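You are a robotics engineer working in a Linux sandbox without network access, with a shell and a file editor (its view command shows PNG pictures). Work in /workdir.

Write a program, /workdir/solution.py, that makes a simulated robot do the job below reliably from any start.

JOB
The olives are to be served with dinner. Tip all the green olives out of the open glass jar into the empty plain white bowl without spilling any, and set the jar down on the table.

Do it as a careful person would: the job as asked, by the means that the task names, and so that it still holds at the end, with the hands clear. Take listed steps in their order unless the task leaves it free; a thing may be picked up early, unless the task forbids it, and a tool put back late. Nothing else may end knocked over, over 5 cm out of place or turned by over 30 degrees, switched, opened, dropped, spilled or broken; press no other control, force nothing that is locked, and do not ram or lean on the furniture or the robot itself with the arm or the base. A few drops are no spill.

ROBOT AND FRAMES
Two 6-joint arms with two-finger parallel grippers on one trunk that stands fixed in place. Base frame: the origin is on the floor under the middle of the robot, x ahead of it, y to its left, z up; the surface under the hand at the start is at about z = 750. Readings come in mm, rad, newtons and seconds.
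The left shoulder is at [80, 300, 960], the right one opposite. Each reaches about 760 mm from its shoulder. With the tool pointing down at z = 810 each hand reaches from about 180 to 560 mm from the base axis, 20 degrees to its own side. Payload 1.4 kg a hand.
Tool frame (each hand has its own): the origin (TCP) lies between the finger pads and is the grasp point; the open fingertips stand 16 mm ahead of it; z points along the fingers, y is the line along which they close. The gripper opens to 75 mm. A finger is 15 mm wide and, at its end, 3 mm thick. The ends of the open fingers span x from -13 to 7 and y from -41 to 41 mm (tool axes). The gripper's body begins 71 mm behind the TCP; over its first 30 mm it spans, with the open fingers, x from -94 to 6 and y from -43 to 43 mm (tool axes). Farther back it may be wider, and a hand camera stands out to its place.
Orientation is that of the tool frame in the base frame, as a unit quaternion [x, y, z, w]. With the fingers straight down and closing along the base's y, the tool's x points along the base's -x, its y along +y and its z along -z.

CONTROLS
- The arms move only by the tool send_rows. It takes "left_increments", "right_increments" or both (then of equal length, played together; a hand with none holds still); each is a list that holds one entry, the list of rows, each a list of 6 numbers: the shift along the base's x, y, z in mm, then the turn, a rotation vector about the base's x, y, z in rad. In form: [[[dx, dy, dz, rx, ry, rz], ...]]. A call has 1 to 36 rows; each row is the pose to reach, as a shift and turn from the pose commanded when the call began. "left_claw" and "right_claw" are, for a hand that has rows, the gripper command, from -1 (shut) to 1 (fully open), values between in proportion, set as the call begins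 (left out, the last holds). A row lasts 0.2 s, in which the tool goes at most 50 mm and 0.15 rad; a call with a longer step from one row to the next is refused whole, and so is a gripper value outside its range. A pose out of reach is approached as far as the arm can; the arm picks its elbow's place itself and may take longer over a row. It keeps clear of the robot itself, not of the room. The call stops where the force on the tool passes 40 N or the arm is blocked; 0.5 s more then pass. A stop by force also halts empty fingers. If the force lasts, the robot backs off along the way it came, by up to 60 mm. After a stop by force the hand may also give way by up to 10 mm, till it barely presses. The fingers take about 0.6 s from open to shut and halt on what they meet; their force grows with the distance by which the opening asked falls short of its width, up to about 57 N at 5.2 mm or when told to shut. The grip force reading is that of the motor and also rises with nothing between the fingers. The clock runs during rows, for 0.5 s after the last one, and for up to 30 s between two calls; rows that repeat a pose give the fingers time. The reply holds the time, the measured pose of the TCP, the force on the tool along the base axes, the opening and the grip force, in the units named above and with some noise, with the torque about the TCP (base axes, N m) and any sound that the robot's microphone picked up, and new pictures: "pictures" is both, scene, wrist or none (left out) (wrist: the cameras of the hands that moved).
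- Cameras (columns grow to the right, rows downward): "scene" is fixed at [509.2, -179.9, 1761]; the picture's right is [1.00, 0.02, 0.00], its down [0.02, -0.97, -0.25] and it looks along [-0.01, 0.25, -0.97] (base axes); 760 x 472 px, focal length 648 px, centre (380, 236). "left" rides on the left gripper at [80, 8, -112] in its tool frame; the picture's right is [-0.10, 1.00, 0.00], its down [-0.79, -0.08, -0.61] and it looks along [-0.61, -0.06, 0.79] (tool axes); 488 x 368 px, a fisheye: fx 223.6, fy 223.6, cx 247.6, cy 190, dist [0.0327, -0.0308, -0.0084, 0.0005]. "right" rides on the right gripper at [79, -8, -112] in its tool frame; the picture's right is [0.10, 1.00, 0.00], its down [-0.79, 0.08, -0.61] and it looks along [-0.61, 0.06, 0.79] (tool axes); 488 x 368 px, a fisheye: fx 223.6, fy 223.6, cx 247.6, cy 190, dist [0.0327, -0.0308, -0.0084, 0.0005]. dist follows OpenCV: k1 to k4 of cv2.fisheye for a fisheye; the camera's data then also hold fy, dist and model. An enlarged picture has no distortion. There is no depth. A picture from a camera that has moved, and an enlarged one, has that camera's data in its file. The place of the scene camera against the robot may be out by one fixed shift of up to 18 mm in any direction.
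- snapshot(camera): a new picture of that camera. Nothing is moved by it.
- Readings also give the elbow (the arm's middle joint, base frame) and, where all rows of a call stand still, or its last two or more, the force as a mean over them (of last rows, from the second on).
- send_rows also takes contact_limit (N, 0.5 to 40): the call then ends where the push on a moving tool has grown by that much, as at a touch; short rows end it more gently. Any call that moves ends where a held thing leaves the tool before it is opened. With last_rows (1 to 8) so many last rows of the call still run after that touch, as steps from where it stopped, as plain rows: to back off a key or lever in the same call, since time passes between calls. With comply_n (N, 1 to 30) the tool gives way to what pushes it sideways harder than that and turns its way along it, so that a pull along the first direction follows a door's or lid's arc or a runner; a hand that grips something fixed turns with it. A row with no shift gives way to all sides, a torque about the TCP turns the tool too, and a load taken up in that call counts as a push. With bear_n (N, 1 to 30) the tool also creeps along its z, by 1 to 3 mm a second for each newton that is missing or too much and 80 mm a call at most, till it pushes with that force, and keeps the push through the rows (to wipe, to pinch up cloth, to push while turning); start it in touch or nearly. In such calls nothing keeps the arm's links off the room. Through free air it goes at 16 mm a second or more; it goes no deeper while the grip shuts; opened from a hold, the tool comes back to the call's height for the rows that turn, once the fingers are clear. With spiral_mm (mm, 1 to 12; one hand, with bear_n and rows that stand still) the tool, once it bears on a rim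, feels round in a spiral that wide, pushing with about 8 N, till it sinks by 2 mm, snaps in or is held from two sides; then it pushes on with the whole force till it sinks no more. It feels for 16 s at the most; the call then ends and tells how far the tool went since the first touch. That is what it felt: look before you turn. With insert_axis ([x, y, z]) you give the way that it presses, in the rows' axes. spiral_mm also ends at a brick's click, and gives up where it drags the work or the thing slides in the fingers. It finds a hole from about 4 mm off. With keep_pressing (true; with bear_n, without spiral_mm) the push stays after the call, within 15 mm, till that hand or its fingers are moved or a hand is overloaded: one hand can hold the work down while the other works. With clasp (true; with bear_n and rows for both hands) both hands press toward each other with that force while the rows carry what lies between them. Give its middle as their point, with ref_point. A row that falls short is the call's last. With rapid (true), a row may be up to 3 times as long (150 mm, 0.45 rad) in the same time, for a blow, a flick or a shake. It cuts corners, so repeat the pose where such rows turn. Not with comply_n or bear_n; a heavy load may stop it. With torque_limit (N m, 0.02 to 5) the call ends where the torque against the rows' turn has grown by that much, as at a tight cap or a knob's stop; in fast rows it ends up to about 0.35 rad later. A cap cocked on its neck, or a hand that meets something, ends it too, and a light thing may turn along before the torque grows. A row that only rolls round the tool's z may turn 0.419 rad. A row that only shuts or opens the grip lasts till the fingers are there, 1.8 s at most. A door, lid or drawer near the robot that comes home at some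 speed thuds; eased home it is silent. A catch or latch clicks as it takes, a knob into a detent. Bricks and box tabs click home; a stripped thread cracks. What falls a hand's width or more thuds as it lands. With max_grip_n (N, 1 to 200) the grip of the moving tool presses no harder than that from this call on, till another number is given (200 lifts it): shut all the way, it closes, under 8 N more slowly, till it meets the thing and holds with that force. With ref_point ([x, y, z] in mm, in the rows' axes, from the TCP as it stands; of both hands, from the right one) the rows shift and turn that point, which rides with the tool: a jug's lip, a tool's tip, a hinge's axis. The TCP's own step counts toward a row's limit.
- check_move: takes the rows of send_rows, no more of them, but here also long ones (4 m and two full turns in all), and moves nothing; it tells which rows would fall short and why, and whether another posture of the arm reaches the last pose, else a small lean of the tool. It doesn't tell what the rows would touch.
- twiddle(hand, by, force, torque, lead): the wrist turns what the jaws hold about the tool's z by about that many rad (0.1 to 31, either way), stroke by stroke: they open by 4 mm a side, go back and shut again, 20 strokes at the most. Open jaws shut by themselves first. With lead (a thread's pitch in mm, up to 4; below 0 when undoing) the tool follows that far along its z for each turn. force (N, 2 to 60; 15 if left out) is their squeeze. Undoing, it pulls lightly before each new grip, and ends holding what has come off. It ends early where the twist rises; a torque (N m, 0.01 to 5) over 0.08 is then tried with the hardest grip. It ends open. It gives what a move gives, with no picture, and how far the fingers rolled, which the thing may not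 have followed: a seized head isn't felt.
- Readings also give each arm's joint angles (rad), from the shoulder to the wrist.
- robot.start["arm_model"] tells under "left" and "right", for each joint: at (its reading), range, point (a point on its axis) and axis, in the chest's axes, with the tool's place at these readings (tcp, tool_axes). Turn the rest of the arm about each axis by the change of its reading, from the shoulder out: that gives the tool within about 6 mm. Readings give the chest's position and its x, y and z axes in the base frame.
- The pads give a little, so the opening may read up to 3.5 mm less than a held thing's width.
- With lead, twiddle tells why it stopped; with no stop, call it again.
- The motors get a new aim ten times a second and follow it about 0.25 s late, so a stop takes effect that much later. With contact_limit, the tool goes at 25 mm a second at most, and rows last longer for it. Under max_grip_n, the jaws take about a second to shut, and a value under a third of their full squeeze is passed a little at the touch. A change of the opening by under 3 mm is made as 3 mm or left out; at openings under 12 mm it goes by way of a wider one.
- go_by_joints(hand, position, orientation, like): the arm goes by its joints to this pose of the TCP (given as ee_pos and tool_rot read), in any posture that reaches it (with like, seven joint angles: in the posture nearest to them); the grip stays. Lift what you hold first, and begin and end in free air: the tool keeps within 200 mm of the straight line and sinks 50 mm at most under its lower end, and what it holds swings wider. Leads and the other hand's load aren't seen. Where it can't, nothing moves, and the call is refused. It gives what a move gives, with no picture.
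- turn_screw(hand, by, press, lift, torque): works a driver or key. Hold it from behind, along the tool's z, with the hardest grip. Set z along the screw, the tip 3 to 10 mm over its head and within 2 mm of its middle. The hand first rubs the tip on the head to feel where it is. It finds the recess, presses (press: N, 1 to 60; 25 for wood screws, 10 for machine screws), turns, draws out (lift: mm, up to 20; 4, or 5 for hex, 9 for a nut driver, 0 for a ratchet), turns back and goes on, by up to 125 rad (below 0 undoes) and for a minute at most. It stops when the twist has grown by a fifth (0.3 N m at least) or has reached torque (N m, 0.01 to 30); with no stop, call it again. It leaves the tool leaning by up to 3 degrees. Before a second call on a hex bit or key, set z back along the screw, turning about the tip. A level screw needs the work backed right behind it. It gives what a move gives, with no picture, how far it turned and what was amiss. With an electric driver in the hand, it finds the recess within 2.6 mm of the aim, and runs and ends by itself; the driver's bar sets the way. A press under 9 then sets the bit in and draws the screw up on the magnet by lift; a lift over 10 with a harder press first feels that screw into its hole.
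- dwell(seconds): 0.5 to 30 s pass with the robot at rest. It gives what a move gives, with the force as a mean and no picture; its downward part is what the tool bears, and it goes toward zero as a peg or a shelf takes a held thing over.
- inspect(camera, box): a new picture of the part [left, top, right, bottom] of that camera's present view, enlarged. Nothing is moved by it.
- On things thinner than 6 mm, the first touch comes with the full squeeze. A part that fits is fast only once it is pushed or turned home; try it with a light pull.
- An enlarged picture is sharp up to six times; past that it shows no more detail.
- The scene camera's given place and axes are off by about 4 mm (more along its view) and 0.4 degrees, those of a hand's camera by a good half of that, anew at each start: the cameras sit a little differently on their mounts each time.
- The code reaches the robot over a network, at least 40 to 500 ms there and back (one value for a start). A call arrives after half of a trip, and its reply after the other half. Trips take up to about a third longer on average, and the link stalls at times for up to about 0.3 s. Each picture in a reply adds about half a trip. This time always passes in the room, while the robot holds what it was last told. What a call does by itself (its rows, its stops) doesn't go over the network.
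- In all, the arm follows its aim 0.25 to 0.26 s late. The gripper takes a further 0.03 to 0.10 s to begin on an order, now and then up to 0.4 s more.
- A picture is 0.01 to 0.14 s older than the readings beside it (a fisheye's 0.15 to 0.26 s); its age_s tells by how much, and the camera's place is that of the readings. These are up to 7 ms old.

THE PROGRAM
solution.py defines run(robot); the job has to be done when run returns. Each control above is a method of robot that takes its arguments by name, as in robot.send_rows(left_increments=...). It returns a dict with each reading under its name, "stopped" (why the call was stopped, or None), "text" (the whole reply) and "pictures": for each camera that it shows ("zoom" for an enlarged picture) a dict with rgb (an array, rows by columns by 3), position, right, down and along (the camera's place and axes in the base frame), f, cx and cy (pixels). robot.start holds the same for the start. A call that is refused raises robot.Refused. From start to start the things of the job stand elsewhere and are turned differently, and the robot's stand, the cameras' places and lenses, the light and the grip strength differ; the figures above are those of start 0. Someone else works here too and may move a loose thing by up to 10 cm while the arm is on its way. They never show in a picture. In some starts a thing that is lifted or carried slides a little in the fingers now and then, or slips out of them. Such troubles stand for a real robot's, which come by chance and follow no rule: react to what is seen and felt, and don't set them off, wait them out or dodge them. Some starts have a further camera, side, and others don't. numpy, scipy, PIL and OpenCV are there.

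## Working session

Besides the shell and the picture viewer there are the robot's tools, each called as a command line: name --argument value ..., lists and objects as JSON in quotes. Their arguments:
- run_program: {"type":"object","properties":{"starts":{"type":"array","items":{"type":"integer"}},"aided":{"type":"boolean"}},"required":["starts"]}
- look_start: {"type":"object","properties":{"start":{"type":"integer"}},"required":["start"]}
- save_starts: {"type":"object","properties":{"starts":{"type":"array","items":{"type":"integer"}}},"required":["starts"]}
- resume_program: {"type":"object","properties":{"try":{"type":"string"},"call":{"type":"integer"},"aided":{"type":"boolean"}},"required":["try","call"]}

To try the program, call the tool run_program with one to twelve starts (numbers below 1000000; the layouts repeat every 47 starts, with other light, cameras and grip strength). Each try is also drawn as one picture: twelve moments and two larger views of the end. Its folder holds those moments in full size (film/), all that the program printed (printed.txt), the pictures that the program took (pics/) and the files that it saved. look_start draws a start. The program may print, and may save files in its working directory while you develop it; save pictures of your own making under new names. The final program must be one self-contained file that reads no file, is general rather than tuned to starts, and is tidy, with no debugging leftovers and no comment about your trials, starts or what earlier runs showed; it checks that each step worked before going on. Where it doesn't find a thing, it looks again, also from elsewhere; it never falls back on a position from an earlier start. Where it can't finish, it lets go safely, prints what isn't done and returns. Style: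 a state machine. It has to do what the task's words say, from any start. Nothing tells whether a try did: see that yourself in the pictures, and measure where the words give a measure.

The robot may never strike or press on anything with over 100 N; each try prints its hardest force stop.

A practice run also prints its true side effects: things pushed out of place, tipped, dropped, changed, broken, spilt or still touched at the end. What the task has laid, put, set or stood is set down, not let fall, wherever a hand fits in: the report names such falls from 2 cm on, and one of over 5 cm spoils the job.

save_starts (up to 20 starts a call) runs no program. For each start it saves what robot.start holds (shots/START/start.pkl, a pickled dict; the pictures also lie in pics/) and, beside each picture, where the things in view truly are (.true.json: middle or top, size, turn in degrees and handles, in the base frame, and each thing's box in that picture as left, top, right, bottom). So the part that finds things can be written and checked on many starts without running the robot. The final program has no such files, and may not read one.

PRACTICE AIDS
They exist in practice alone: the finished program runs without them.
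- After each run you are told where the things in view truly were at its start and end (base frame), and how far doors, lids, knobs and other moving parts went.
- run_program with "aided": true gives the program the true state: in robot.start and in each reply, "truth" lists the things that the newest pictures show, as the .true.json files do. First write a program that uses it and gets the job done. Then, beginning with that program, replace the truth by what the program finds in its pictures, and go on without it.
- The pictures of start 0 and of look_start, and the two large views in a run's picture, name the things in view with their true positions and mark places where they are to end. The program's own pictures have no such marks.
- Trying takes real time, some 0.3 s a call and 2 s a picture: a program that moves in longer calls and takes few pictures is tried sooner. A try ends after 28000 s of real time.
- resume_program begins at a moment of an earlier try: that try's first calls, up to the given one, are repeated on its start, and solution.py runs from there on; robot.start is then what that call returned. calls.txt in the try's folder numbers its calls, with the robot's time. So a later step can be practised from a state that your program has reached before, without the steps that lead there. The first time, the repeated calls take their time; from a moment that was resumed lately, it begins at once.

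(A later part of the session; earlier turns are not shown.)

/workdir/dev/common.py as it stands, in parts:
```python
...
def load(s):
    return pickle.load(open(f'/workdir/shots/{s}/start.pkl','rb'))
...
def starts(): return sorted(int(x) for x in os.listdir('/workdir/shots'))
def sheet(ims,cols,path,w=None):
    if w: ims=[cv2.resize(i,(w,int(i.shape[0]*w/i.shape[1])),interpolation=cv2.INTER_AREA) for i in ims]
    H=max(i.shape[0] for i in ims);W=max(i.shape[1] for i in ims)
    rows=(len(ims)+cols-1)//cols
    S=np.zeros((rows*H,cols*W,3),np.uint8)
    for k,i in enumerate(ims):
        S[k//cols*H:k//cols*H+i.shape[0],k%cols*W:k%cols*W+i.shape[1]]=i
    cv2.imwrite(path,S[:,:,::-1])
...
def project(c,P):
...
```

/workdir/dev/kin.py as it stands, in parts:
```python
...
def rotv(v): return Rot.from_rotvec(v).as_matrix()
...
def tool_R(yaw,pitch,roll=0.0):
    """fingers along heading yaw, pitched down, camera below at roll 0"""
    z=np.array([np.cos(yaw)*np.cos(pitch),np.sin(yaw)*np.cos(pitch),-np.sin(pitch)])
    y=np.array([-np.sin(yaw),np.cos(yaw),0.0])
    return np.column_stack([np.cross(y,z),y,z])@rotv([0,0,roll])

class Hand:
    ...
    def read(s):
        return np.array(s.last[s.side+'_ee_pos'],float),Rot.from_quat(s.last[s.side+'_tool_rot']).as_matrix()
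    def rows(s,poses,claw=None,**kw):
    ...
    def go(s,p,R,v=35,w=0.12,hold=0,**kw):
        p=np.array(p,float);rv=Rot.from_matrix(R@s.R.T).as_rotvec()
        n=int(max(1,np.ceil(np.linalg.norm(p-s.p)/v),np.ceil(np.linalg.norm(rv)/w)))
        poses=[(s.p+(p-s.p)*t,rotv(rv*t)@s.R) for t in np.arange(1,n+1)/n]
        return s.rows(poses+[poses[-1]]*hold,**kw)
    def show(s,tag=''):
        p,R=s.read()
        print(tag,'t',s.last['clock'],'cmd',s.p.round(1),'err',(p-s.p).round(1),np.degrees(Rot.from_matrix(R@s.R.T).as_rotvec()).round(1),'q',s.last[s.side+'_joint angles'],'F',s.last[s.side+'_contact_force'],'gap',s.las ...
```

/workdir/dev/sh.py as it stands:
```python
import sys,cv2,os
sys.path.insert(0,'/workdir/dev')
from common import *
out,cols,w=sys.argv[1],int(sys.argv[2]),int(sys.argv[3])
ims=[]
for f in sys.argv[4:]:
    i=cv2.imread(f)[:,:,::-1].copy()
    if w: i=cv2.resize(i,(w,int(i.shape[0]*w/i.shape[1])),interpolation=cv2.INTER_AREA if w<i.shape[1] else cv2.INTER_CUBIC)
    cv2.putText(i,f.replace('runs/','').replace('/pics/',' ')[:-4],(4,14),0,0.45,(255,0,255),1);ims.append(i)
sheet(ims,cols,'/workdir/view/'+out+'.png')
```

View /workdir/view/a.png

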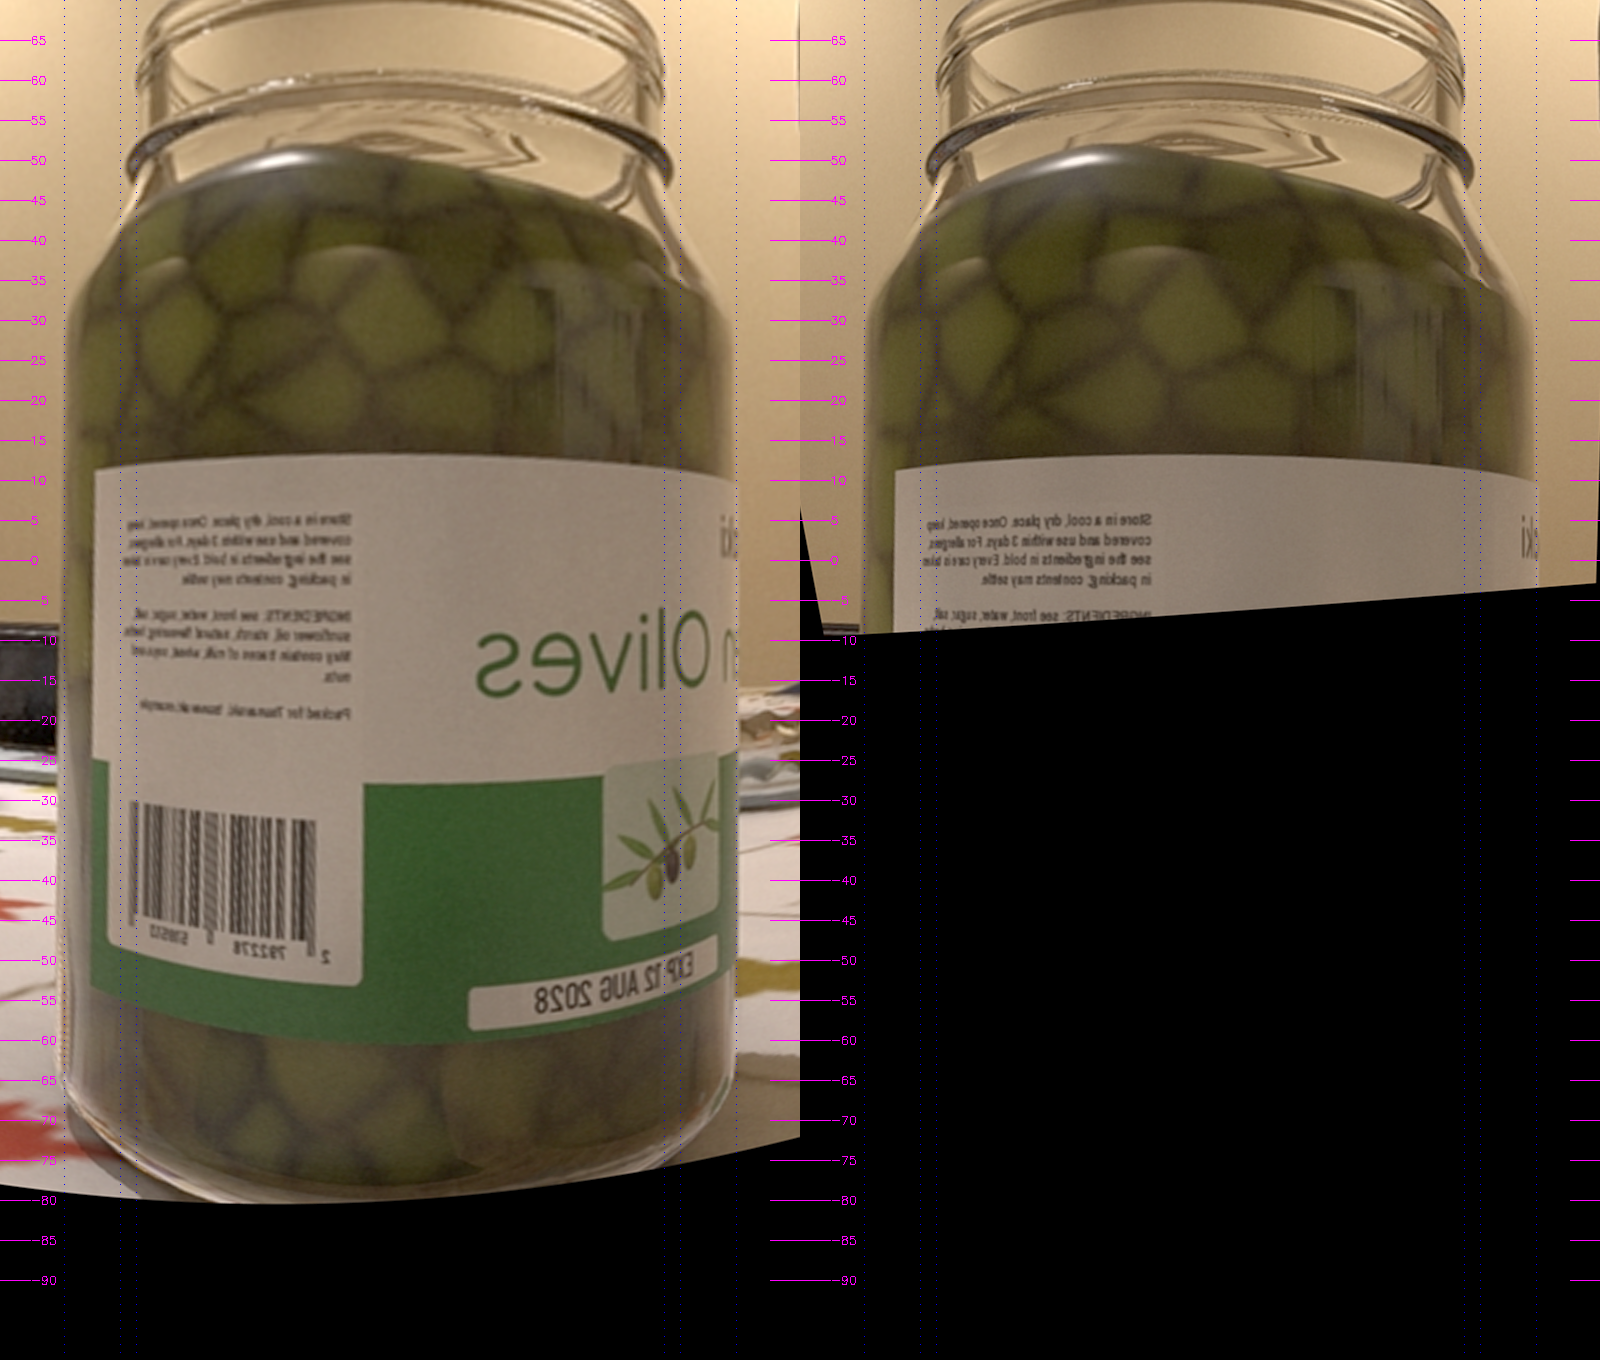

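```bash
cd /workdir; cat >> dev/kin.py <<'E'
    def settle(s,p,R,n=4,tol=1.2):
        for k in range(n):
            q,Q=s.read();e=p-q
            print('  settle',e.round(1))
            if np.abs(e).max()<tol:break
            s.go(s.p+e*0.9,s.R,hold=1)
def jar(r):
    for t in r.get('truth',[]):
        if t['name'].startswith('jar'): return t['centre'],t['tilt'],t['foot_top_z']
E
cat dev/kin.py > solution.py; cat >> solution.py <<'E'
def run(robot):
    T={t['name']:t for t in robot.start['truth']}
    J=np.array(T['jar of green olives']['centre']);B=np.array(T['cereal bowl']['centre'])
    L=Hand(robot,'left');Rr=Hand(robot,'right')
    yaw=np.arctan2(J[1]-300,J[0]-60);d=np.array([np.cos(yaw),np.sin(yaw),0]);e=np.cross([0,0,1],d)
    N=np.array([J[0],J[1],876])-e*4.5
    L.go(L.p+[0,0,80],L.R);L.show()
    R=tool_R(yaw,0.05)
    L.go(N-d*90+[0,0,80],R);L.show()
    r=L.go(N-d*60,R,hold=2);L.show()
    L.settle(N-d*60,R)
    r=L.go(L.p+d*35,R,v=6,hold=2);L.show()
    L.settle(N-d*25,R)
    r=L.go(L.p+d*35,R,v=6,hold=2);L.show()
    L.settle(N+d*10,R)
    r=L.go(L.p,R,pictures='wrist');print(jar(r))
    r=L.go(L.p,R,claw=-1,hold=3,pictures='wrist');L.show();print(jar(r))
    r=L.go(L.p+[0,0,110],R,v=10,hold=3,pictures='wrist');L.show();print(jar(r))
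    Rr.go(Rr.p+[0,0,50],Rr.R)
    Rr.go([500,-230,900],tool_R(0.9,0.45));Rr.show()
    yaw=np.arctan2(B[1]-300,B[0]-60);d=np.array([np.cos(yaw),np.sin(yaw),0]);e=np.cross([0,0,1],d)
    P=np.array([B[0],B[1],0])+e*25
    r=L.go(P+[0,0,990],tool_R(yaw,0.05),v=20,hold=3,pictures='both');L.show();print(jar(r))
    for a,z in ((40,975),(60,960),(70,950),(80,945),(90,945),(100,945),(110,945)):
        r=L.go(P+[0,0,z],tool_R(yaw,0.05,np.radians(a)),v=20,w=0.04,hold=5,pictures='wrist');L.show(a);print(jar(r))
        robot.snapshot(camera='right')
    print(r['text'])
E
python3 -c "
import sys;sys.path.insert(0,'dev')
from kin import *
print(tool_R(0,0,1.0).round(2))"
```

```text
[[ 0.    0.    1.  ]
 [ 0.84  0.54  0.  ]
 [-0.54  0.84  0.  ]]
```

run_program --starts '[0]' --aided true

```text
start 0: the program ran to its end; ended at 57 s after 34 calls; force stops 0; side effects: none; picture: runs/006_start0/film.png
truly, at the start (base frame, mm): jar of green olives middle [684.0, 201.0, 816.0], turned -161.0 degrees; cereal bowl middle [602.0, -66.0, 784.0], turned -52.0 degrees; lid middle [550.0, 250.0, 757.0], turned -90.0 degrees; dinner fork middle [705.0, -383.0, 772.0], turned 19.0 degrees; piece of stuffing middle [763.0, -320.0, 769.0], turned -51.0 degrees; piece of stuffing middle [784.0, -327.0, 768.0], turned -90.0 degrees
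truly, at the end (base frame, mm): jar of green olives middle [680.0, 173.0, 816.0], turned -5.0 degrees; cereal bowl middle [602.0, -66.0, 784.0], turned -52.0 degrees; dinner fork middle [705.0, -383.0, 772.0], turned 19.0 degrees; pint glass middle [907.0, -52.0, 829.0], turned -90.0 degrees; piece of stuffing middle [763.0, -320.0, 769.0], turned -51.0 degrees; piece of stuffing middle [784.0, -327.0, 768.0], turned -90.0 degrees; lid middle [550.0, 250.0, 757.0], turned -90.0 degrees; stuffed squash middle [853.0, -289.0, 783.0]; place mat middle [831.0, -326.0, 752.0], turned -90.0 degrees; dinner plate middle [840.0, -334.0, 765.0], turned -90.0 degrees; tongs middle [932.0, 173.0, 765.0], turned -90.0 degrees; tongs arm middle [984.0, 97.0, 767.0], turned to -0.0 degrees (shut 0.0, open 44.0); chip middle [1049.0, -47.0, 777.0], turned -93.0 degrees
truly, parts that move: burger sauce bottle flip lid turns from 0 (shut) to 150 (open) degrees: -0 at the start, -0 to -0 on the way, -0 at the end; tongs arm turns from 0 (shut) to 44 (open) degrees: -0 at the start, -0 to -0 on the way, -0 at the end
 [-0.087, 0.307, 0.0, 2.121, -0.138, 0.73, -0.581] F [1.0, 1.1, 1.9] gap 74.9 0.1
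 t 34.1 cmd [616.  -45.3 990. ] err [-3.3  3.4 -5.3] [0.4 1.  0.6] q [0.543, 0.7, 0.0, 1.595, -0.656, 1.529, 0.002] F [-3.9, 3.5, 0.6] gap 0.0 43.8
([680.0, 173.0, 816.0], 0, [750.0, 883.0])
40 t 39.4 cmd [616.  -45.3 975. ] err [-0.6  2.7 -3. ] [0.1 1.  1.2] q [0.604, 0.749, 0.0, 1.611, -0.724, 1.602, -0.686] F [0.4, 0.3, 1.8] gap 0.0 43.5
([680.0, 173.0, 816.0], 0, [750.0, 883.0])
60 t 43.0 cmd [616.  -45.3 960. ] err [-0.5  2.  -3.2] [-0.2  0.6  1.9] q [0.628, 0.812, 0.0, 1.63, -0.813, 1.635, -1.035] F [0.8, 0.2, 1.7] gap 0.0 43.7
([680.0, 173.0, 816.0], 0, [750.0, 883.0])
70 t 45.8 cmd [616.  -45.3 950. ] err [-0.8  2.1 -3. ] [-0.1  0.2  1.9] q [0.635, 0.852, 0.0, 1.641, -0.869, 1.642, -1.213] F [0.3, 0.5, 2.1] gap 0.0 44.1
([680.0, 173.0, 816.0], 0, [750.0, 883.0])
80 t 48.6 cmd [616.  -45.3 945. ] err [-0.8  2.4 -5.4] [-0.2  0.4  1.9] q [0.639, 0.888, 0.0, 1.642, -0.908, 1.649, -1.386] F [-0.9, -0.1, 1.3] gap 0.0 43.7
([680.0, 173.0, 816.0], 0, [750.0, 883.0])
90 t 51.4 cmd [616.  -45.3 945. ] err [-0.7  2.2 -4.2] [-0.6 -0.2  2. ] q [0.642, 0.911, 0.0, 1.644, -0.942, 1.653, -1.56] F [-0.4, 1.2, 2.2] gap 0.0 43.8
([680.0, 173.0, 816.0], 0, [750.0, 883.0])
100 t 54.2 cmd [616.  -45.3 945. ] err [-1.3  1.3 -4.2] [-0.9 -0.4  1.9] q [0.642, 0.934, 0.0, 1.644, -0.972, 1.651, -1.733] F [0.2, 0.6, 1.5] gap 0.0 43.2
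([680.0, 173.0, 816.0], 0, [750.0, 883.0])
110 t 57.0 cmd [616.  -45.3 945. ] err [-2.1  0.8 -6.9] [-1.  -0.5  1.9] q [0.641, 0.96, 0.0, 1.646, -1.0, 1.649, -1.908] F [0.0, 0.7, 1.5] gap 0.0 43.9
([680.0, 173.0, 816.0], 0, [750.0, 883.0])
clock: 57.0
left_ee_pos: [613.9, -44.5, 938.1]
left_tool_rot: [0.679, 0.236, 0.434, 0.543]
left_contact_force: [0.0, 0.7, 1.5]
left_mean force: [-0.57, 0.55, 1.64]
left_moment: [0.0, 0.1, 0.0]
left_finger_gap: 0.0
left_gripper_force: 43.9
left_joint angles: [0.641, 0.96, 0.0, 1.646, -1.0, 1.649, -1.908]
left_elbow: [248.9, 159.0, 1111.1]
right_ee_pos: [501.1, -230.5, 902.8]
right_tool_rot: [-0.366, 0.765, 0.229, 0.477]
right_contact_force: [0.5, 0.4, 1.3]
right_mean force: [0.06, 0.18, 1.4]
right_moment: [-0.02, 0.07, -0.1]
right_finger_gap: 74.9
right_gripper_force: 0.1
right_joint angles: [-0.089, 0.309, 0.0, 2.124, -0.14, 0.728, -0.581]
right_elbow: [159.9, -309.1, 1211.0]
left joints allow a turn about the tool's z of: [0.0, -3.84]
chest position: [0.1, 0.0, 960.2]
chest axes: [[1.0, 0.0, 0.0], [0.0, 1.0, 0.0], [0.0, 0.0, 1.0]]
```

```bash
cd /workdir; head -32 runs/006_start0/printed.txt; ls runs/006_start0/pics/*.png; python3 dev/sh.py a 3 488 $(ls runs/006_start0/pics/*left.png | sed -n 2,4p)
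```

```text
 t 1.2 cmd [398.6 302.6 965.7] err [-0.2  1.2 -6.6] [-0.   0.8  0.1] q [-0.009, 0.436, 0.0, 1.375, 1.337, 1.576, -0.005] F [-1.1, -0.1, -2.2] gap 74.9 0.1
 t 4.4 cmd [594.4 210.7 956. ] err [0.9 2.2 5.5] [-0.3 -0.4  0.2] q [0.164, 0.436, 0.0, 2.192, -1.016, 1.581, 0.005] F [-1.7, 1.6, 1.3] gap 74.9 0.0
 t 6.0 cmd [624. 206. 876.] err [-0.4  1.4  2.4] [-0.3  0.2  0.2] q [0.166, 0.763, 0.0, 2.073, -1.21, 1.581, 0.005] F [-3.4, 1.3, 3.1] gap 74.9 0.1
  settle [ 0.4 -1.4 -2.4]
  settle [ 0.  -0.8  0.5]
 t 9.2 cmd [659.  199.2 873.8] err [-0.3  1.4  6.5] [-0.4 -0.7  0.1] q [0.168, 0.845, 0.0, 1.895, -1.133, 1.583, 0.005] F [-3.9, 1.0, 3.0] gap 74.9 0.1
  settle [-0.1 -0.1 -4.3]
  settle [-0.1  0.5 -2.6]
  settle [-0.5  0.4 -1.3]
  settle [-0.5  0.4 -1.3]
 t 15.5 cmd [692.5 194.7 865.3] err [ 1.9 -0.5 16.9] [-0.7 -2.3  0. ] q [0.168, 0.944, 0.0, 1.702, -1.068, 1.581, 0.005] F [-4.8, 0.2, 3.3] gap 74.9 0.0
  settle [-1.2  0.8 -6.2]
  settle [-1.6  0.4 -5.7]
  settle [-1.6  0.7 -5.1]
  settle [-1.8  0.2 -4.6]
([708.0, 197.0, 823.0], 20, [741.0, 904.0])
 t 22.6 cmd [686.8 196.5 845.8] err [10.9 -1.5 48.4] [-1.4 -8.   0. ] q [0.164, 0.977, 0.0, 1.696, -1.196, 1.578, 0.002] F [-1.1, 0.7, 4.2] gap 59.3 57.6
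([712.0, 197.0, 824.0], 22, [740.0, 907.0])
STOP stopped in row 13 (left hand): the held thing left the tool; the commanded pose is now the measured one
 t 26.2 cmd [686.8 196.5 955.8] err [ -2.6   0.8 -13.8] [0.4 2.2 0. ] q [0.164, 0.724, 0.0, 1.728, -0.792, 1.578, 0.002] F [0.1, 0.9, 0.1] gap 0.0 43.6
([680.0, 173.0, 816.0], 0, [750.0, 883.0])
 t 30.3 cmd [ 500. -230.  900.] err [ 1.7 -0.5  4.4] [-0.3  0.1 -0.4] q [-0.087, 0.307, 0.0, 2.121, -0.138, 0.73, -0.581] F [1.0, 1.1, 1.9] gap 74.9 0.1
 t 34.1 cmd [616.  -45.3 990. ] err [-3.3  3.4 -5.3] [0.4 1.  0.6] q [0.543, 0.7, 0.0, 1.595, -0.656, 1.529, 0.002] F [-3.9, 3.5, 0.6] gap 0.0 43.8
([680.0, 173.0, 816.0], 0, [750.0, 883.0])
40 t 39.4 cmd [616.  -45.3 975. ] err [-0.6  2.7 -3. ] [0.1 1.  1.2] q [0.604, 0.749, 0.0, 1.611, -0.724, 1.602, -0.686] F [0.4, 0.3, 1.8] gap 0.0 43.5
([680.0, 173.0, 816.0], 0, [750.0, 883.0])
60 t 43.0 cmd [616.  -45.3 960. ] err [-0.5  2.  -3.2] [-0.2  0.6  1.9] q [0.628, 0.812, 0.0, 1.63, -0.813, 1.635, -1.035] F [0.8, 0.2, 1.7] gap 0.0 43.7
([680.0, 173.0, 816.0], 0, [750.0, 883.0])
70 t 45.8 cmd [616.  -45.3 950. ] err [-0.8  2.1 -3. ] [-0.1  0.2  1.9] q [0.635, 0.852, 0.0, 1.641, -0.869, 1.642, -1.213] F [0.3, 0.5, 2.1] gap 0.0 44.1
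([680.0, 173.0, 816.0], 0, [750.0, 883.0])
80 t 48.6 cmd [616.  -45.3 945. ] err [-0.8  2.4 -5.4] [-0.2  0.4  1.9] q [0.639, 0.888, 0.0, 1.642, -0.908, 1.649, -1.386] F [-0.9, -0.1, 1.3] gap 0.0 43.7
([680.0, 173.0, 816.0], 0, [750.0, 883.0])
runs/006_start0/pics/000_left.png
runs/006_start0/pics/000_right.png
runs/006_start0/pics/000_scene.png
runs/006_start0/pics/018_left.png
runs/006_start0/pics/019_left.png
runs/006_start0/pics/021_left.png
runs/006_start0/pics/025_left.png
runs/006_start0/pics/025_scene.png
runs/006_start0/pics/026_left.png
runs/006_start0/pics/028_right.png
runs/006_start0/pics/029_left.png
runs/006_start0/pics/030_right.png
runs/006_start0/pics/031_left.png
runs/006_start0/pics/033_right.png
runs/006_start0/pics/034_left.png
runs/006_start0/pics/035_right.png
runs/006_start0/pics/036_left.png
runs/006_start0/pics/038_right.png
runs/006_start0/pics/039_left.png
runs/006_start0/pics/040_right.png
runs/006_start0/pics/041_left.png
runs/006_start0/pics/043_right.png
```

View /workdir/view/a.png

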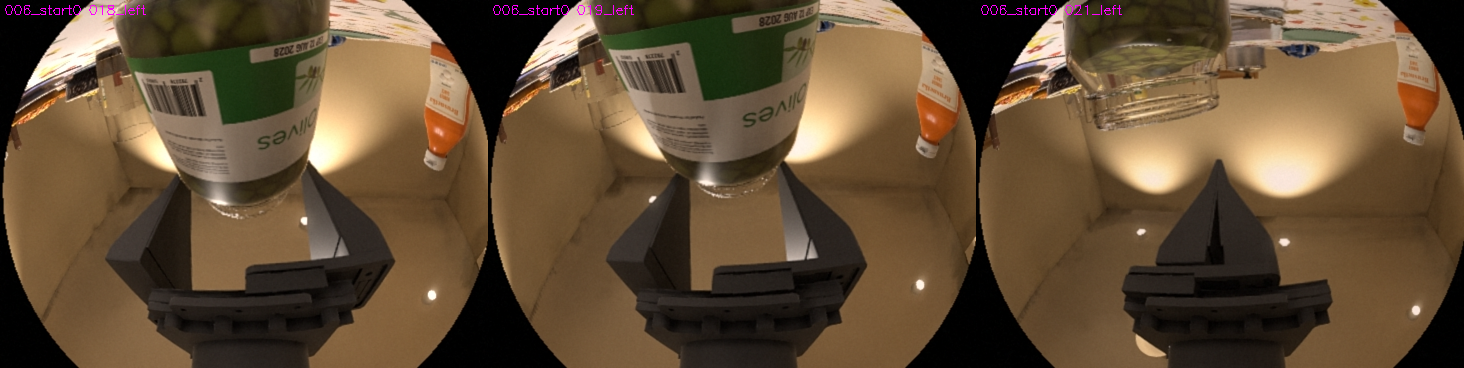

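```bash
cd /workdir; cat > dev/e.py <<'E'
from common import *
from kin import *
np.set_printoptions(suppress=True,precision=3,linewidth=150)
def fk(m,q,allp=False):
    R=np.eye(3);t=np.zeros(3);P=[];A=[]
    for a,p,q0,qq in zip(m['axis'],m['point'],m['at'],q):
        P.append(R@p+t);A.append(R@a)
        r=rotv(np.array(a)*(qq-q0));t=t+R@(p-r@p);R=R@r
    if allp:return np.array(P),np.array(A),R@m['tcp']+t,R@np.array(m['tool_axes']).T
    return R@m['tcp']+t,R@np.array(m['tool_axes']).T
for s in (0,1):
  for side in ('left','right'):
    m=load(s)['arm_model'][side]
    P,A,t,R=fk(m,[0,0,0,np.pi/2,0,np.pi/2,0],True)
    print(np.c_[P,A]);print(t);print(R)
m=load(0)['arm_model']['left']
print(fk(m,[0.641, 0.96, 0.0, 1.646, -1.0, 1.649, -1.908])[0]+[0,0,960],[613.9, -44.5, 938.1])
print(fk(m,[0.157, 0.545, 0.0, 2.063, -0.782, 1.573, 0.003])[0]+[0,0,960],[607.6, 213.7, 901.4])
E
cd dev; python3 e.py
```

```text
[[ 60.    300.    -40.9     0.      0.     -1.   ]
 [ 80.    300.002   0.     -0.      1.      0.   ]
 [ 80.    300.002   0.      0.      0.      0.   ]
 [ 79.967 300.022 264.036  -0.      1.     -0.   ]
 [324.925 299.937 324.024  -0.      1.     -0.   ]
 [398.923 300.041 363.573  -0.     -0.      1.   ]
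 [434.229 300.024 324.108  -1.      0.     -0.   ]]
[565.306 299.936 280.029]
[[ 0.  0.  1.]
 [ 0.  1. -0.]
 [-1. -0.  0.]]
[[  60.    -300.     -40.9      0.       0.       1.   ]
 [  80.    -300.023    0.       0.       1.       0.   ]
 [  80.    -300.023    0.       0.       0.       0.   ]
 [  79.99  -299.959  263.948    0.       1.       0.   ]
 [ 324.954 -300.03   323.986    0.       1.       0.   ]
 [ 398.965 -299.979  363.581    0.      -0.      -1.   ]
 [ 434.257 -300.051  324.084    1.      -0.       0.   ]]
[ 565.24  -299.994  280.023]
[[ 0.  0.  1.]
 [-0.  1. -0.]
 [-1.  0.  0.]]
[[ 60.    300.    -40.9     0.      0.     -1.   ]
 [ 80.    299.994   0.     -0.      1.      0.   ]
 [ 80.    299.994   0.      0.      0.      0.   ]
 [ 79.982 299.942 264.041  -0.      1.     -0.   ]
 [324.978 299.993 323.973  -0.      1.     -0.   ]
 [399.045 299.984 363.511   0.     -0.      1.   ]
 [434.287 300.022 323.996  -1.      0.      0.   ]]
[565.284 300.006 279.958]
[[-0.  0.  1.]
 [ 0.  1. -0.]
 [-1.  0. -0.]]
[[  60.    -300.     -40.9      0.       0.       1.   ]
 [  80.    -299.994    0.       0.       1.       0.   ]
 [  80.    -299.994    0.       0.       0.       0.   ]
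 [  79.943 -299.967  263.98     0.       1.      -0.   ]
 [ 324.976 -300.01   323.954    0.       1.       0.   ]
 [ 398.979 -299.996  363.536    0.      -0.      -1.   ]
 [ 434.276 -299.976  324.021    1.       0.       0.   ]]
[ 565.189 -299.993  280.036]
[[ 0. -0.  1.]
 [ 0.  1.  0.]
 [-1. -0.  0.]]
[613.469 -44.925 937.677] [613.9, -44.5, 938.1]
[607.789 213.456 902.152] [607.6, 213.7, 901.4]
```

```bash
cd /workdir; cat >> dev/kin.py <<'E'

UP=np.array([0,0,1.0])
class Kin:
    """joints: base yaw, shoulder, elbow, wrist pitch, wrist yaw, roll"""
    def __init__(s,side):
        s.sg=1 if side=='left' else -1
        s.base=np.array([60,300*s.sg,960.2])
        s.lo=np.array([-2.5,-1.536,0.035,-1.536,-1.536,-2.059]);s.hi=np.array([2.5,2.059,3.054,1.536,1.536,2.059])
    def canon(s,q): return np.array([-s.sg*q[0],q[1],q[3],q[4],s.sg*(q[5]-np.pi/2),-s.sg*q[6]])
    def fk(s,q):
        R=rotv([0,0,q[0]]);p=s.base+R@[20,0,0]
        R=R@rotv([0,q[1],0]);p=p+R@[0,0,264]
        R=R@rotv([0,q[2]-np.pi/2,0]);p=p+R@[245,0,60]
        R=R@rotv([0,q[3],0]);p=p+R@[74,0,0]
        R=R@rotv([0,0,q[4]])@rotv([q[5],0,0]);p=p+R@[166.3,0,-44]
        return p,R@np.array([[0,0,1],[0,1,0],[-1,0,0.]])
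    def ik(s,p,R):
        W=p-166.3*R[:,2]-44*R[:,0]-s.base
        yaw=np.arctan2(W[1],W[0])
        M=rotv([0,0,-yaw])@np.column_stack([R[:,2],R[:,1],-R[:,0]])
        b=np.arctan2(-M[2,0],M[0,0]);w=np.arcsin(np.clip(M[1,0],-1,1));ro=np.arctan2(-M[1,2],M[1,1])
        r=np.hypot(W[0],W[1])-20-74*np.cos(b);z=W[2]+74*np.sin(b)
        f=np.hypot(245,60);d=np.hypot(r,z)
        c=(d*d-264**2-f*f)/(2*264*f)
        if abs(c)>1:return np.full(6,np.nan)
        bend=np.arccos(c)
        q2=np.arctan2(r,z)-np.arctan2(f*np.sin(bend),264+f*np.cos(bend));q3=bend+np.arctan2(60,245)
        return np.array([yaw,q2,q3,b-q2-q3+np.pi/2,w,ro])
E
cat dev/kin.py > solution.py; cat >> solution.py <<'E'
np.set_printoptions(suppress=True,precision=1,linewidth=150)
def run(robot):
    L=Hand(robot,'left');K=Kin('left')
    L.go(L.p+[0,0,80],L.R)
    R=tool_R(-0.1,0.1);P=np.array([620,260,960.])
    def lag(tag):
        q=K.canon(L.last['left_joint angles']);p,Q=L.read()
        print(tag,'lag',1000*(K.ik(p,Q)-K.ik(L.p,L.R)),'pos',1000*(K.ik(p,Q)-q0),'tcp',p-P)
    q0=K.ik(P,R)
    L.go(P,R,hold=1);lag('arr')
    L.go(P,R,hold=5);lag('wait')
    for amp in (10,20,30,40,30,20,10,0,-10,-20,-30,-40,0):
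        L.go(*K.fk(q0+amp/1000*np.array([.5,.5,.5,1,1,1])),hold=1);lag(amp)
    for sgn in (1,-1):
      for A in (np.array([10,10,10,30,30,30]),np.array([20,20,20,50,50,50])):
        L.go(*K.fk(q0+sgn*0.05),hold=1)
        L.rows([K.fk(q0+A/1000*(-1)**(k//2)*(1-(k//2)/8)) for k in range(18)]);lag('dith %d'%sgn)
E
```

```text
(no output)
```

run_program --starts '[0,1,2]' --aided true

```text
start 0: the program crashed; ended at 21 s after 18 calls; force stops 0; side effects: none; picture: runs/007_start0/film.png
truly, at the start (base frame, mm): jar of green olives middle [684.0, 201.0, 816.0], turned -161.0 degrees; cereal bowl middle [602.0, -66.0, 784.0], turned -52.0 degrees; lid middle [550.0, 250.0, 757.0], turned -90.0 degrees; dinner fork middle [705.0, -383.0, 772.0], turned 19.0 degrees; piece of stuffing middle [763.0, -320.0, 769.0], turned -51.0 degrees; piece of stuffing middle [784.0, -327.0, 768.0], turned -90.0 degrees
truly, at the end (base frame, mm): jar of green olives middle [684.0, 201.0, 816.0], turned -161.0 degrees; cereal bowl middle [602.0, -66.0, 784.0], turned -52.0 degrees; lid middle [550.0, 250.0, 757.0], turned -90.0 degrees; dinner fork middle [705.0, -383.0, 772.0], turned 19.0 degrees; burger sauce bottle flip lid middle [900.0, 480.0, 950.0], turned to -0.0 degrees (shut 0.0, open 150.0); burger sauce bottle middle [900.0, 480.0, 848.0], turned -30.0 degrees; tongs middle [932.0, 173.0, 765.0], turned -90.0 degrees; piece of stuffing middle [763.0, -320.0, 769.0], turned -51.0 degrees; piece of stuffing middle [784.0, -327.0, 768.0], turned -90.0 degrees; tongs arm middle [984.0, 97.0, 767.0], turned to -0.0 degrees (shut 0.0, open 44.0)
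truly, parts that move: burger sauce bottle flip lid turns from 0 (shut) to 150 (open) degrees: -0 at the start, -0 to -0 on the way, -0 at the end; tongs arm turns from 0 (shut) to 44 (open) degrees: -0 at the start, -0 to -0 on the way, -0 at the end
arr lag [  5.4 -11.2  -6.3   9.6  -0.3  -0.4] pos [  5.4 -11.2  -6.3   9.6  -0.3  -0.4] tcp [1.  2.9 6.5]
wait lag [  4.7 -12.1  -7.2  14.1   1.7  -2. ] pos [  4.7 -12.1  -7.2  14.1   1.7  -2. ] tcp [0.9 2.8 6.3]
10 lag [  2.2 -11.9  -6.9   2.5  -3.2  -2.3] pos [ 7.2 -6.9 -1.9 12.5  6.8  7.7] tcp [0.  5.5 1.6]
20 lag [ -0.3 -11.8  -4.7  -1.   -7.9  -2.7] pos [ 9.7 -1.8  5.3 19.  12.1 17.3] tcp [-2.   8.3 -5.7]
30 lag [ -3.3  -9.3  -3.6 -13.1  -8.   -4.8] pos [11.7  5.7 11.4 16.9 22.  25.2] tcp [ -3.2  11.5 -11.8]
40 lag [ -1.4 -10.1  -1.6  -7.5  -8.2  -5.5] pos [18.6  9.9 18.4 32.5 31.8 34.5] tcp [ -6.   17.5 -20.6]
30 lag [ 0.  -5.9  3.4  0.6  0.9  2.9] pos [15.   9.1 18.4 30.6 30.9 32.9] tcp [ -5.9  15.3 -19.7]
20 lag [ 3.  -1.4  6.5  7.4  1.1  7.9] pos [13.   8.6 16.5 27.4 21.1 27.9] tcp [ -5.3  12.3 -17.9]
10 lag [4.1 4.2 9.4 5.9 4.3 8.3] pos [ 9.1  9.2 14.4 15.9 14.3 18.3] tcp [ -4.1   8.5 -14.7]
0 lag [ 1.9  8.  11.8 10.8  3.7  7.3] pos [ 1.9  8.  11.8 10.8  3.7  7.3] tcp [ -3.5   2.2 -11.8]
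-10 lag [ 4.  12.4 11.6  6.1  4.4  3.7] pos [-1.   7.4  6.6 -3.9 -5.6 -6.3] tcp [-1.5 -1.7 -5.9]
-20 lag [ 1.5 13.  10.  12.7 10.3  8. ] pos [ -8.5   3.   -0.   -7.3  -9.7 -12. ] tcp [-0.1 -6.9  0.1]
-30 lag [ 2.4 13.5  5.9 10.1  5.8  8.7] pos [-12.6  -1.5  -9.1 -19.9 -24.2 -21.3] tcp [  2.2 -12.2   9.4]
-40 lag [ 5.2 12.6  8.3  4.7  1.   4.9] pos [-14.8  -7.4 -11.7 -35.3 -39.  -35.1] tcp [  3.  -16.6  17.4]
0 lag [-6.5 -5.2 -4.5 -9.6  1.6 -2.3] pos [-6.5 -5.2 -4.5 -9.6  1.6 -2.3] tcp [ 1.4 -3.6  7. ]
Traceback (most recent call last):
  File "solution.py", line 92, in run
    L.rows([K.fk(q0+A/1000*(-1)**(k//2)*(1-(k//2)/8)) for k in range(18)]);lag('dith %d'%sgn)
    ~~~~~~^^^^^^^^^^^^^^^^^^^^^^^^^^^^^^^^^^^^^^^^^^^^^^^^^^^^^^^^^^^^^^^^
  File "solution.py", line 27, in rows
    s.last=s.r.send_rows(**a,**kk)
           ~~~~~~~~~~~~~^^^^^^^^^^
Refused: row 1 steps farther than a row can; nothing moved

start 1: the program crashed; ended at 21 s after 18 calls; force stops 0; side effects: none; picture: runs/007_start1/film.png
truly, at the start (base frame, mm): jar of green olives middle [676.0, 103.0, 816.0], turned -160.0 degrees; cereal bowl middle [673.0, -111.0, 784.0], turned 55.0 degrees; lid middle [500.0, 200.0, 757.0], turned -90.0 degrees; dinner fork middle [655.0, -433.0, 772.0], turned 19.0 degrees; piece of stuffing middle [713.0, -370.0, 769.0], turned -51.0 degrees; piece of stuffing middle [734.0, -377.0, 768.0], turned -90.0 degrees; place mat middle [781.0, -376.0, 752.0], turned -90.0 degrees; dinner plate middle [790.0, -384.0, 765.0], turned -90.0 degrees; stuffed squash middle [803.0, -339.0, 783.0]
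truly, at the end (base frame, mm): jar of green olives middle [676.0, 103.0, 816.0], turned -160.0 degrees; cereal bowl middle [673.0, -111.0, 784.0], turned 55.0 degrees; lid middle [500.0, 200.0, 757.0], turned -90.0 degrees; burger sauce bottle middle [850.0, 430.0, 848.0], turned -30.0 degrees; burger sauce bottle flip lid middle [850.0, 430.0, 950.0], turned to -0.0 degrees (shut 0.0, open 150.0); dinner fork middle [655.0, -433.0, 772.0], turned 19.0 degrees; tongs middle [882.0, 123.0, 765.0], turned -90.0 degrees; piece of stuffing middle [713.0, -370.0, 769.0], turned -51.0 degrees; piece of stuffing middle [734.0, -377.0, 768.0], turned -90.0 degrees; place mat middle [781.0, -376.0, 752.0], turned -90.0 degrees; dinner plate middle [790.0, -384.0, 765.0], turned -90.0 degrees; stuffed squash middle [803.0, -339.0, 783.0]; tongs arm middle [934.0, 47.0, 767.0], turned to -0.0 degrees (shut 0.0, open 44.0)
truly, parts that move: burger sauce bottle flip lid turns from 0 (shut) to 150 (open) degrees: -0 at the start, -0 to -0 on the way, -0 at the end; tongs arm turns from 0 (shut) to 44 (open) degrees: -0 at the start, -0 to -0 on the way, -0 at the end
arr lag [  7.4 -12.1   4.4  -1.7  -2.2  -0.2] pos [  7.4 -12.1   4.4  -1.7  -2.2  -0.2] tcp [-0.7  3.8  5.1]
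wait lag [  7.9 -12.1   4.3  -1.8  -4.2  -1.5] pos [  7.9 -12.1   4.3  -1.8  -4.2  -1.5] tcp [-0.7  3.7  5.1]
10 lag [  4.1  -3.5   1.3 -14.1  -6.5  -3.4] pos [ 9.1  1.5  6.3 -4.1  3.5  6.6] tcp [-0.8  6.  -2.5]
20 lag [ 1.1 -6.6 -4.1 -8.5 -6.8 -8.3] pos [11.1  3.4  5.9 11.5 13.2 11.7] tcp [-1.6  9.  -7. ]
30 lag [ -0.5  -7.8  -3.7  -6.2 -10.9  -7.4] pos [14.5  7.2 11.3 23.8 19.1 22.6] tcp [ -3.7  12.5 -14.2]
40 lag [ -2.4  -5.5  -4.4 -12.1  -4.4  -5.9] pos [17.6 14.5 15.6 27.9 35.6 34.1] tcp [ -5.   17.5 -20.8]
30 lag [ 3.2 -0.6 -1.7  0.5 -7.8  3.8] pos [18.2 14.4 13.3 30.5 22.2 33.8] tcp [ -4.7  15.6 -20.4]
20 lag [ 4.2  3.5  2.9  9.  -1.3  9.6] pos [14.2 13.5 12.9 29.  18.7 29.6] tcp [ -4.6  12.6 -19.4]
10 lag [ 5.6  7.3  9.  13.2  3.1 11.3] pos [10.6 12.3 14.  23.2 13.1 21.3] tcp [ -4.6   9.3 -17.9]
0 lag [ 4.2 12.8 10.4  8.8  2.4  3.3] pos [ 4.2 12.8 10.4  8.8  2.4  3.3] tcp [ -3.    3.1 -13.3]
-10 lag [ 5.1 11.6 10.9 10.6 -2.2  7. ] pos [  0.1   6.6   5.9   0.6 -12.2  -3. ] tcp [-1.7 -2.  -6.2]
-20 lag [ 4.9 13.2 11.6 10.7  1.2  5.8] pos [ -5.1   3.2   1.6  -9.3 -18.8 -14.2] tcp [-0.4 -6.6 -0.2]
-30 lag [ 3.3 12.6  9.  10.5  6.2  4.4] pos [-11.7  -2.4  -6.  -19.5 -23.8 -25.6] tcp [  1.5 -11.8   8.5]
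-40 lag [ 1.3 13.6  9.2  8.5  9.1  6. ] pos [-18.7  -6.4 -10.8 -31.5 -30.9 -34. ] tcp [  2.6 -17.4  15.5]
0 lag [-7.4 -6.7 -7.7 -8.  -1.9 -6.4] pos [-7.4 -6.7 -7.7 -8.  -1.9 -6.4] tcp [ 1.9 -4.9  8.8]
Traceback (most recent call last):
  File "solution.py", line 92, in run
    L.rows([K.fk(q0+A/1000*(-1)**(k//2)*(1-(k//2)/8)) for k in range(18)]);lag('dith %d'%sgn)
    ~~~~~~^^^^^^^^^^^^^^^^^^^^^^^^^^^^^^^^^^^^^^^^^^^^^^^^^^^^^^^^^^^^^^^^
  File "solution.py", line 27, in rows
    s.last=s.r.send_rows(**a,**kk)
           ~~~~~~~~~~~~~^^^^^^^^^^
Refused: row 1 steps farther than a row can; nothing moved

start 2: the program crashed; ended at 23 s after 18 calls; force stops 0; side effects: none; picture: runs/007_start2/film.png
truly, at the start (base frame, mm): jar of green olives middle [485.0, 98.0, 816.0], turned 50.0 degrees; cereal bowl middle [448.0, -74.0, 784.0], turned -156.0 degrees; lid middle [500.0, 300.0, 757.0], turned -90.0 degrees; dinner fork middle [655.0, -333.0, 772.0], turned 19.0 degrees; piece of stuffing middle [713.0, -270.0, 769.0], turned -51.0 degrees; piece of stuffing middle [734.0, -277.0, 768.0], turned -90.0 degrees; place mat middle [781.0, -276.0, 752.0], turned -90.0 degrees; dinner plate middle [790.0, -284.0, 765.0], turned -90.0 degrees; stuffed squash middle [803.0, -239.0, 783.0]
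truly, at the end (base frame, mm): jar of green olives middle [485.0, 98.0, 816.0], turned 50.0 degrees; cereal bowl middle [448.0, -74.0, 784.0], turned -156.0 degrees; lid middle [500.0, 300.0, 757.0], turned -90.0 degrees; dinner fork middle [655.0, -333.0, 772.0], turned 19.0 degrees; tongs middle [882.0, 223.0, 765.0], turned -90.0 degrees; burger sauce bottle flip lid middle [850.0, 530.0, 950.0], turned to -0.0 degrees (shut 0.0, open 150.0); piece of stuffing middle [713.0, -270.0, 769.0], turned -51.0 degrees; burger sauce bottle middle [850.0, 530.0, 848.0], turned -30.0 degrees; piece of stuffing middle [734.0, -277.0, 768.0], turned -90.0 degrees; tongs arm middle [934.0, 147.0, 767.0], turned to -0.0 degrees (shut 0.0, open 44.0); pint glass middle [857.0, -2.0, 829.0], turned -90.0 degrees; place mat middle [781.0, -276.0, 752.0], turned -90.0 degrees; dinner plate middle [790.0, -284.0, 765.0], turned -90.0 degrees; stuffed squash middle [803.0, -239.0, 783.0]
truly, parts that move: burger sauce bottle flip lid turns from 0 (shut) to 150 (open) degrees: -0 at the start, -0 to -0 on the way, -0 at the end; tongs arm turns from 0 (shut) to 44 (open) degrees: -0 at the start, -0 to -0 on the way, -0 at the end
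arr lag [  2.4 -14.5  -1.5  20.7   6.8  -2.5] pos [  2.4 -14.5  -1.5  20.7   6.8  -2.5] tcp [-0.9  2.4  3.6]
wait lag [  2.1 -14.2  -1.4  20.4   7.1  -2.5] pos [  2.1 -14.2  -1.4  20.4   7.1  -2.5] tcp [-0.9  2.3  3.5]
10 lag [ -0.5 -11.7  -7.2   8.1  -0.6  -5.4] pos [ 4.5 -6.7 -2.2 18.1  9.4  4.6] tcp [-0.4  4.3  0.3]
20 lag [-3.4 -9.9 -3.9 -8.   0.7 -3.3] pos [ 6.6  0.1  6.1 12.  20.7 16.7] tcp [-1.7  8.  -5.4]
30 lag [ -5.5 -10.7  -8.    1.1  -1.4  -4.2] pos [ 9.5  4.3  7.  31.1 28.6 25.8] tcp [ -3.2  11.4 -12.5]
40 lag [ -3.5  -9.7  -5.3  -9.9  -5.2 -10.1] pos [16.5 10.3 14.7 30.1 34.8 29.9] tcp [ -4.9  16.6 -18.7]
30 lag [-2.6 -3.6 -0.3 -3.8  6.  -0.4] pos [12.4 11.4 14.7 26.2 36.  29.6] tcp [ -4.7  14.5 -18.4]
20 lag [1.4 0.7 2.9 7.2 9.7 5.7] pos [11.4 10.7 12.9 27.2 29.7 25.7] tcp [ -4.4  12.7 -17.5]
10 lag [ 1.6  5.   5.2 12.2  6.8  8. ] pos [ 6.6 10.  10.2 22.2 16.8 18. ] tcp [ -3.6   7.5 -14.8]
0 lag [ 0.6  9.7  9.6  5.6 13.4  6.7] pos [ 0.6  9.7  9.6  5.6 13.4  6.7] tcp [ -2.5   3.  -10.6]
-10 lag [ 0.9 13.5  5.3 13.  14.8  7.2] pos [-4.1  8.5  0.3  3.   4.8 -2.8] tcp [-0.4 -1.6 -5.4]
-20 lag [ 1.1 13.3  3.9  5.5  8.   5.4] pos [ -8.9   3.3  -6.1 -14.5 -12.  -14.6] tcp [ 1.7 -7.8  4.2]
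-30 lag [ 1.3 15.4  8.2  7.1  9.7  5.7] pos [-13.7   0.4  -6.8 -22.9 -20.3 -24.3] tcp [  1.9 -12.3   8.1]
-40 lag [ 1.8 11.9  6.8 12.7  8.6  6. ] pos [-18.2  -8.1 -13.2 -27.3 -31.4 -34. ] tcp [  2.9 -17.2  16.5]
0 lag [-2.  -5.6 -5.5 -2.5 -8.6 -1.8] pos [-2.  -5.6 -5.5 -2.5 -8.6 -1.8] tcp [ 1.2 -2.7  6. ]
Traceback (most recent call last):
  File "solution.py", line 92, in run
    L.rows([K.fk(q0+A/1000*(-1)**(k//2)*(1-(k//2)/8)) for k in range(18)]);lag('dith %d'%sgn)
    ~~~~~~^^^^^^^^^^^^^^^^^^^^^^^^^^^^^^^^^^^^^^^^^^^^^^^^^^^^^^^^^^^^^^^^
  File "solution.py", line 27, in rows
    s.last=s.r.send_rows(**a,**kk)
           ~~~~~~~~~~~~~^^^^^^^^^^
Refused: row 1 steps farther than a row can; nothing moved
```

```bash
cd /workdir; cat > dev/f.py <<'E'
from common import *
from kin import *
ims=[]
for side in ('left','right'):
    acc=[]
    y,x=np.meshgrid(np.arange(-70,70,1/6),np.arange(15,-45,-1/6))
    for s in starts():
        d=load(s)
        c=d['pictures'][side];R=Rot.from_quat(d[side+'_tool_rot']).as_matrix();p=np.array(d[side+'_ee_pos'])
        uv=(project(c,np.stack([x,y,x*0+16],-1)@R.T+p)-0.5).astype(np.float32)
        acc.append(cv2.remap(c['rgb'],uv[...,0],uv[...,1],cv2.INTER_LINEAR))
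    m=np.median(acc,0);g=m.mean(2);thr=(np.percentile(g,10)+np.percentile(g,70))/2*0.95
    for xx in (6,5.5,5,4,3,2,0,-2,-4,-8,-12,-16,-20,-25):
        row=g[int((15-xx)*6)]<thr;print(side,xx,(np.nonzero(np.diff(row))[0]/6-70).round(1))
    ims.append(m.astype(np.uint8))
sheet(ims,2,'/workdir/view/a.png')
E
cd dev; python3 f.py
```

```text
left 6 []
left 5.5 []
left 5 []
left 4 [-42.2 -39.2  38.7  40. ]
left 3 [-43.3 -38.3  37.8  41.5]
left 2 [-44.3 -38.2  37.3  42.2]
left 0 [-46.3 -38.2  37.2  43.8]
left -2 [-48.2 -38.2  37.2  45.3]
left -4 [-50.2 -38.2  37.2  46.8]
left -8 [-54.2 -38.5  37.5  49.8]
left -12 [-58.2 -39.3  38.3  53. ]
left -16 [-62.3 -40.5  38.8  56.7]
left -20 [-67.8 -41.3  39.5  60.8]
left -25 [-42.3  40.2  66.5]
right 6 [38.8 39.7]
right 5.5 [38.3 40.8]
right 5 [-40.7 -38.5  37.3  41.3]
right 4 [-42.2 -37.8  37.2  42.5]
right 3 [-43.  -37.7  36.8  43.5]
right 2 [-43.7 -37.7  36.7  44.5]
right 0 [-45.2 -37.7  36.5  47. ]
right -2 [-46.8 -37.7  36.5  49. ]
right -4 [-48.5 -37.8  36.5  51.3]
right -8 [-51.3 -38.3  37.7  56.5]
right -12 [-54.3 -39.   38.7  59.8]
right -16 [-58.2 -39.5  39.5  64.8]
right -20 [-62.5 -40.2  40.5]
right -25 [-68.2 -40.8  41.8]
```

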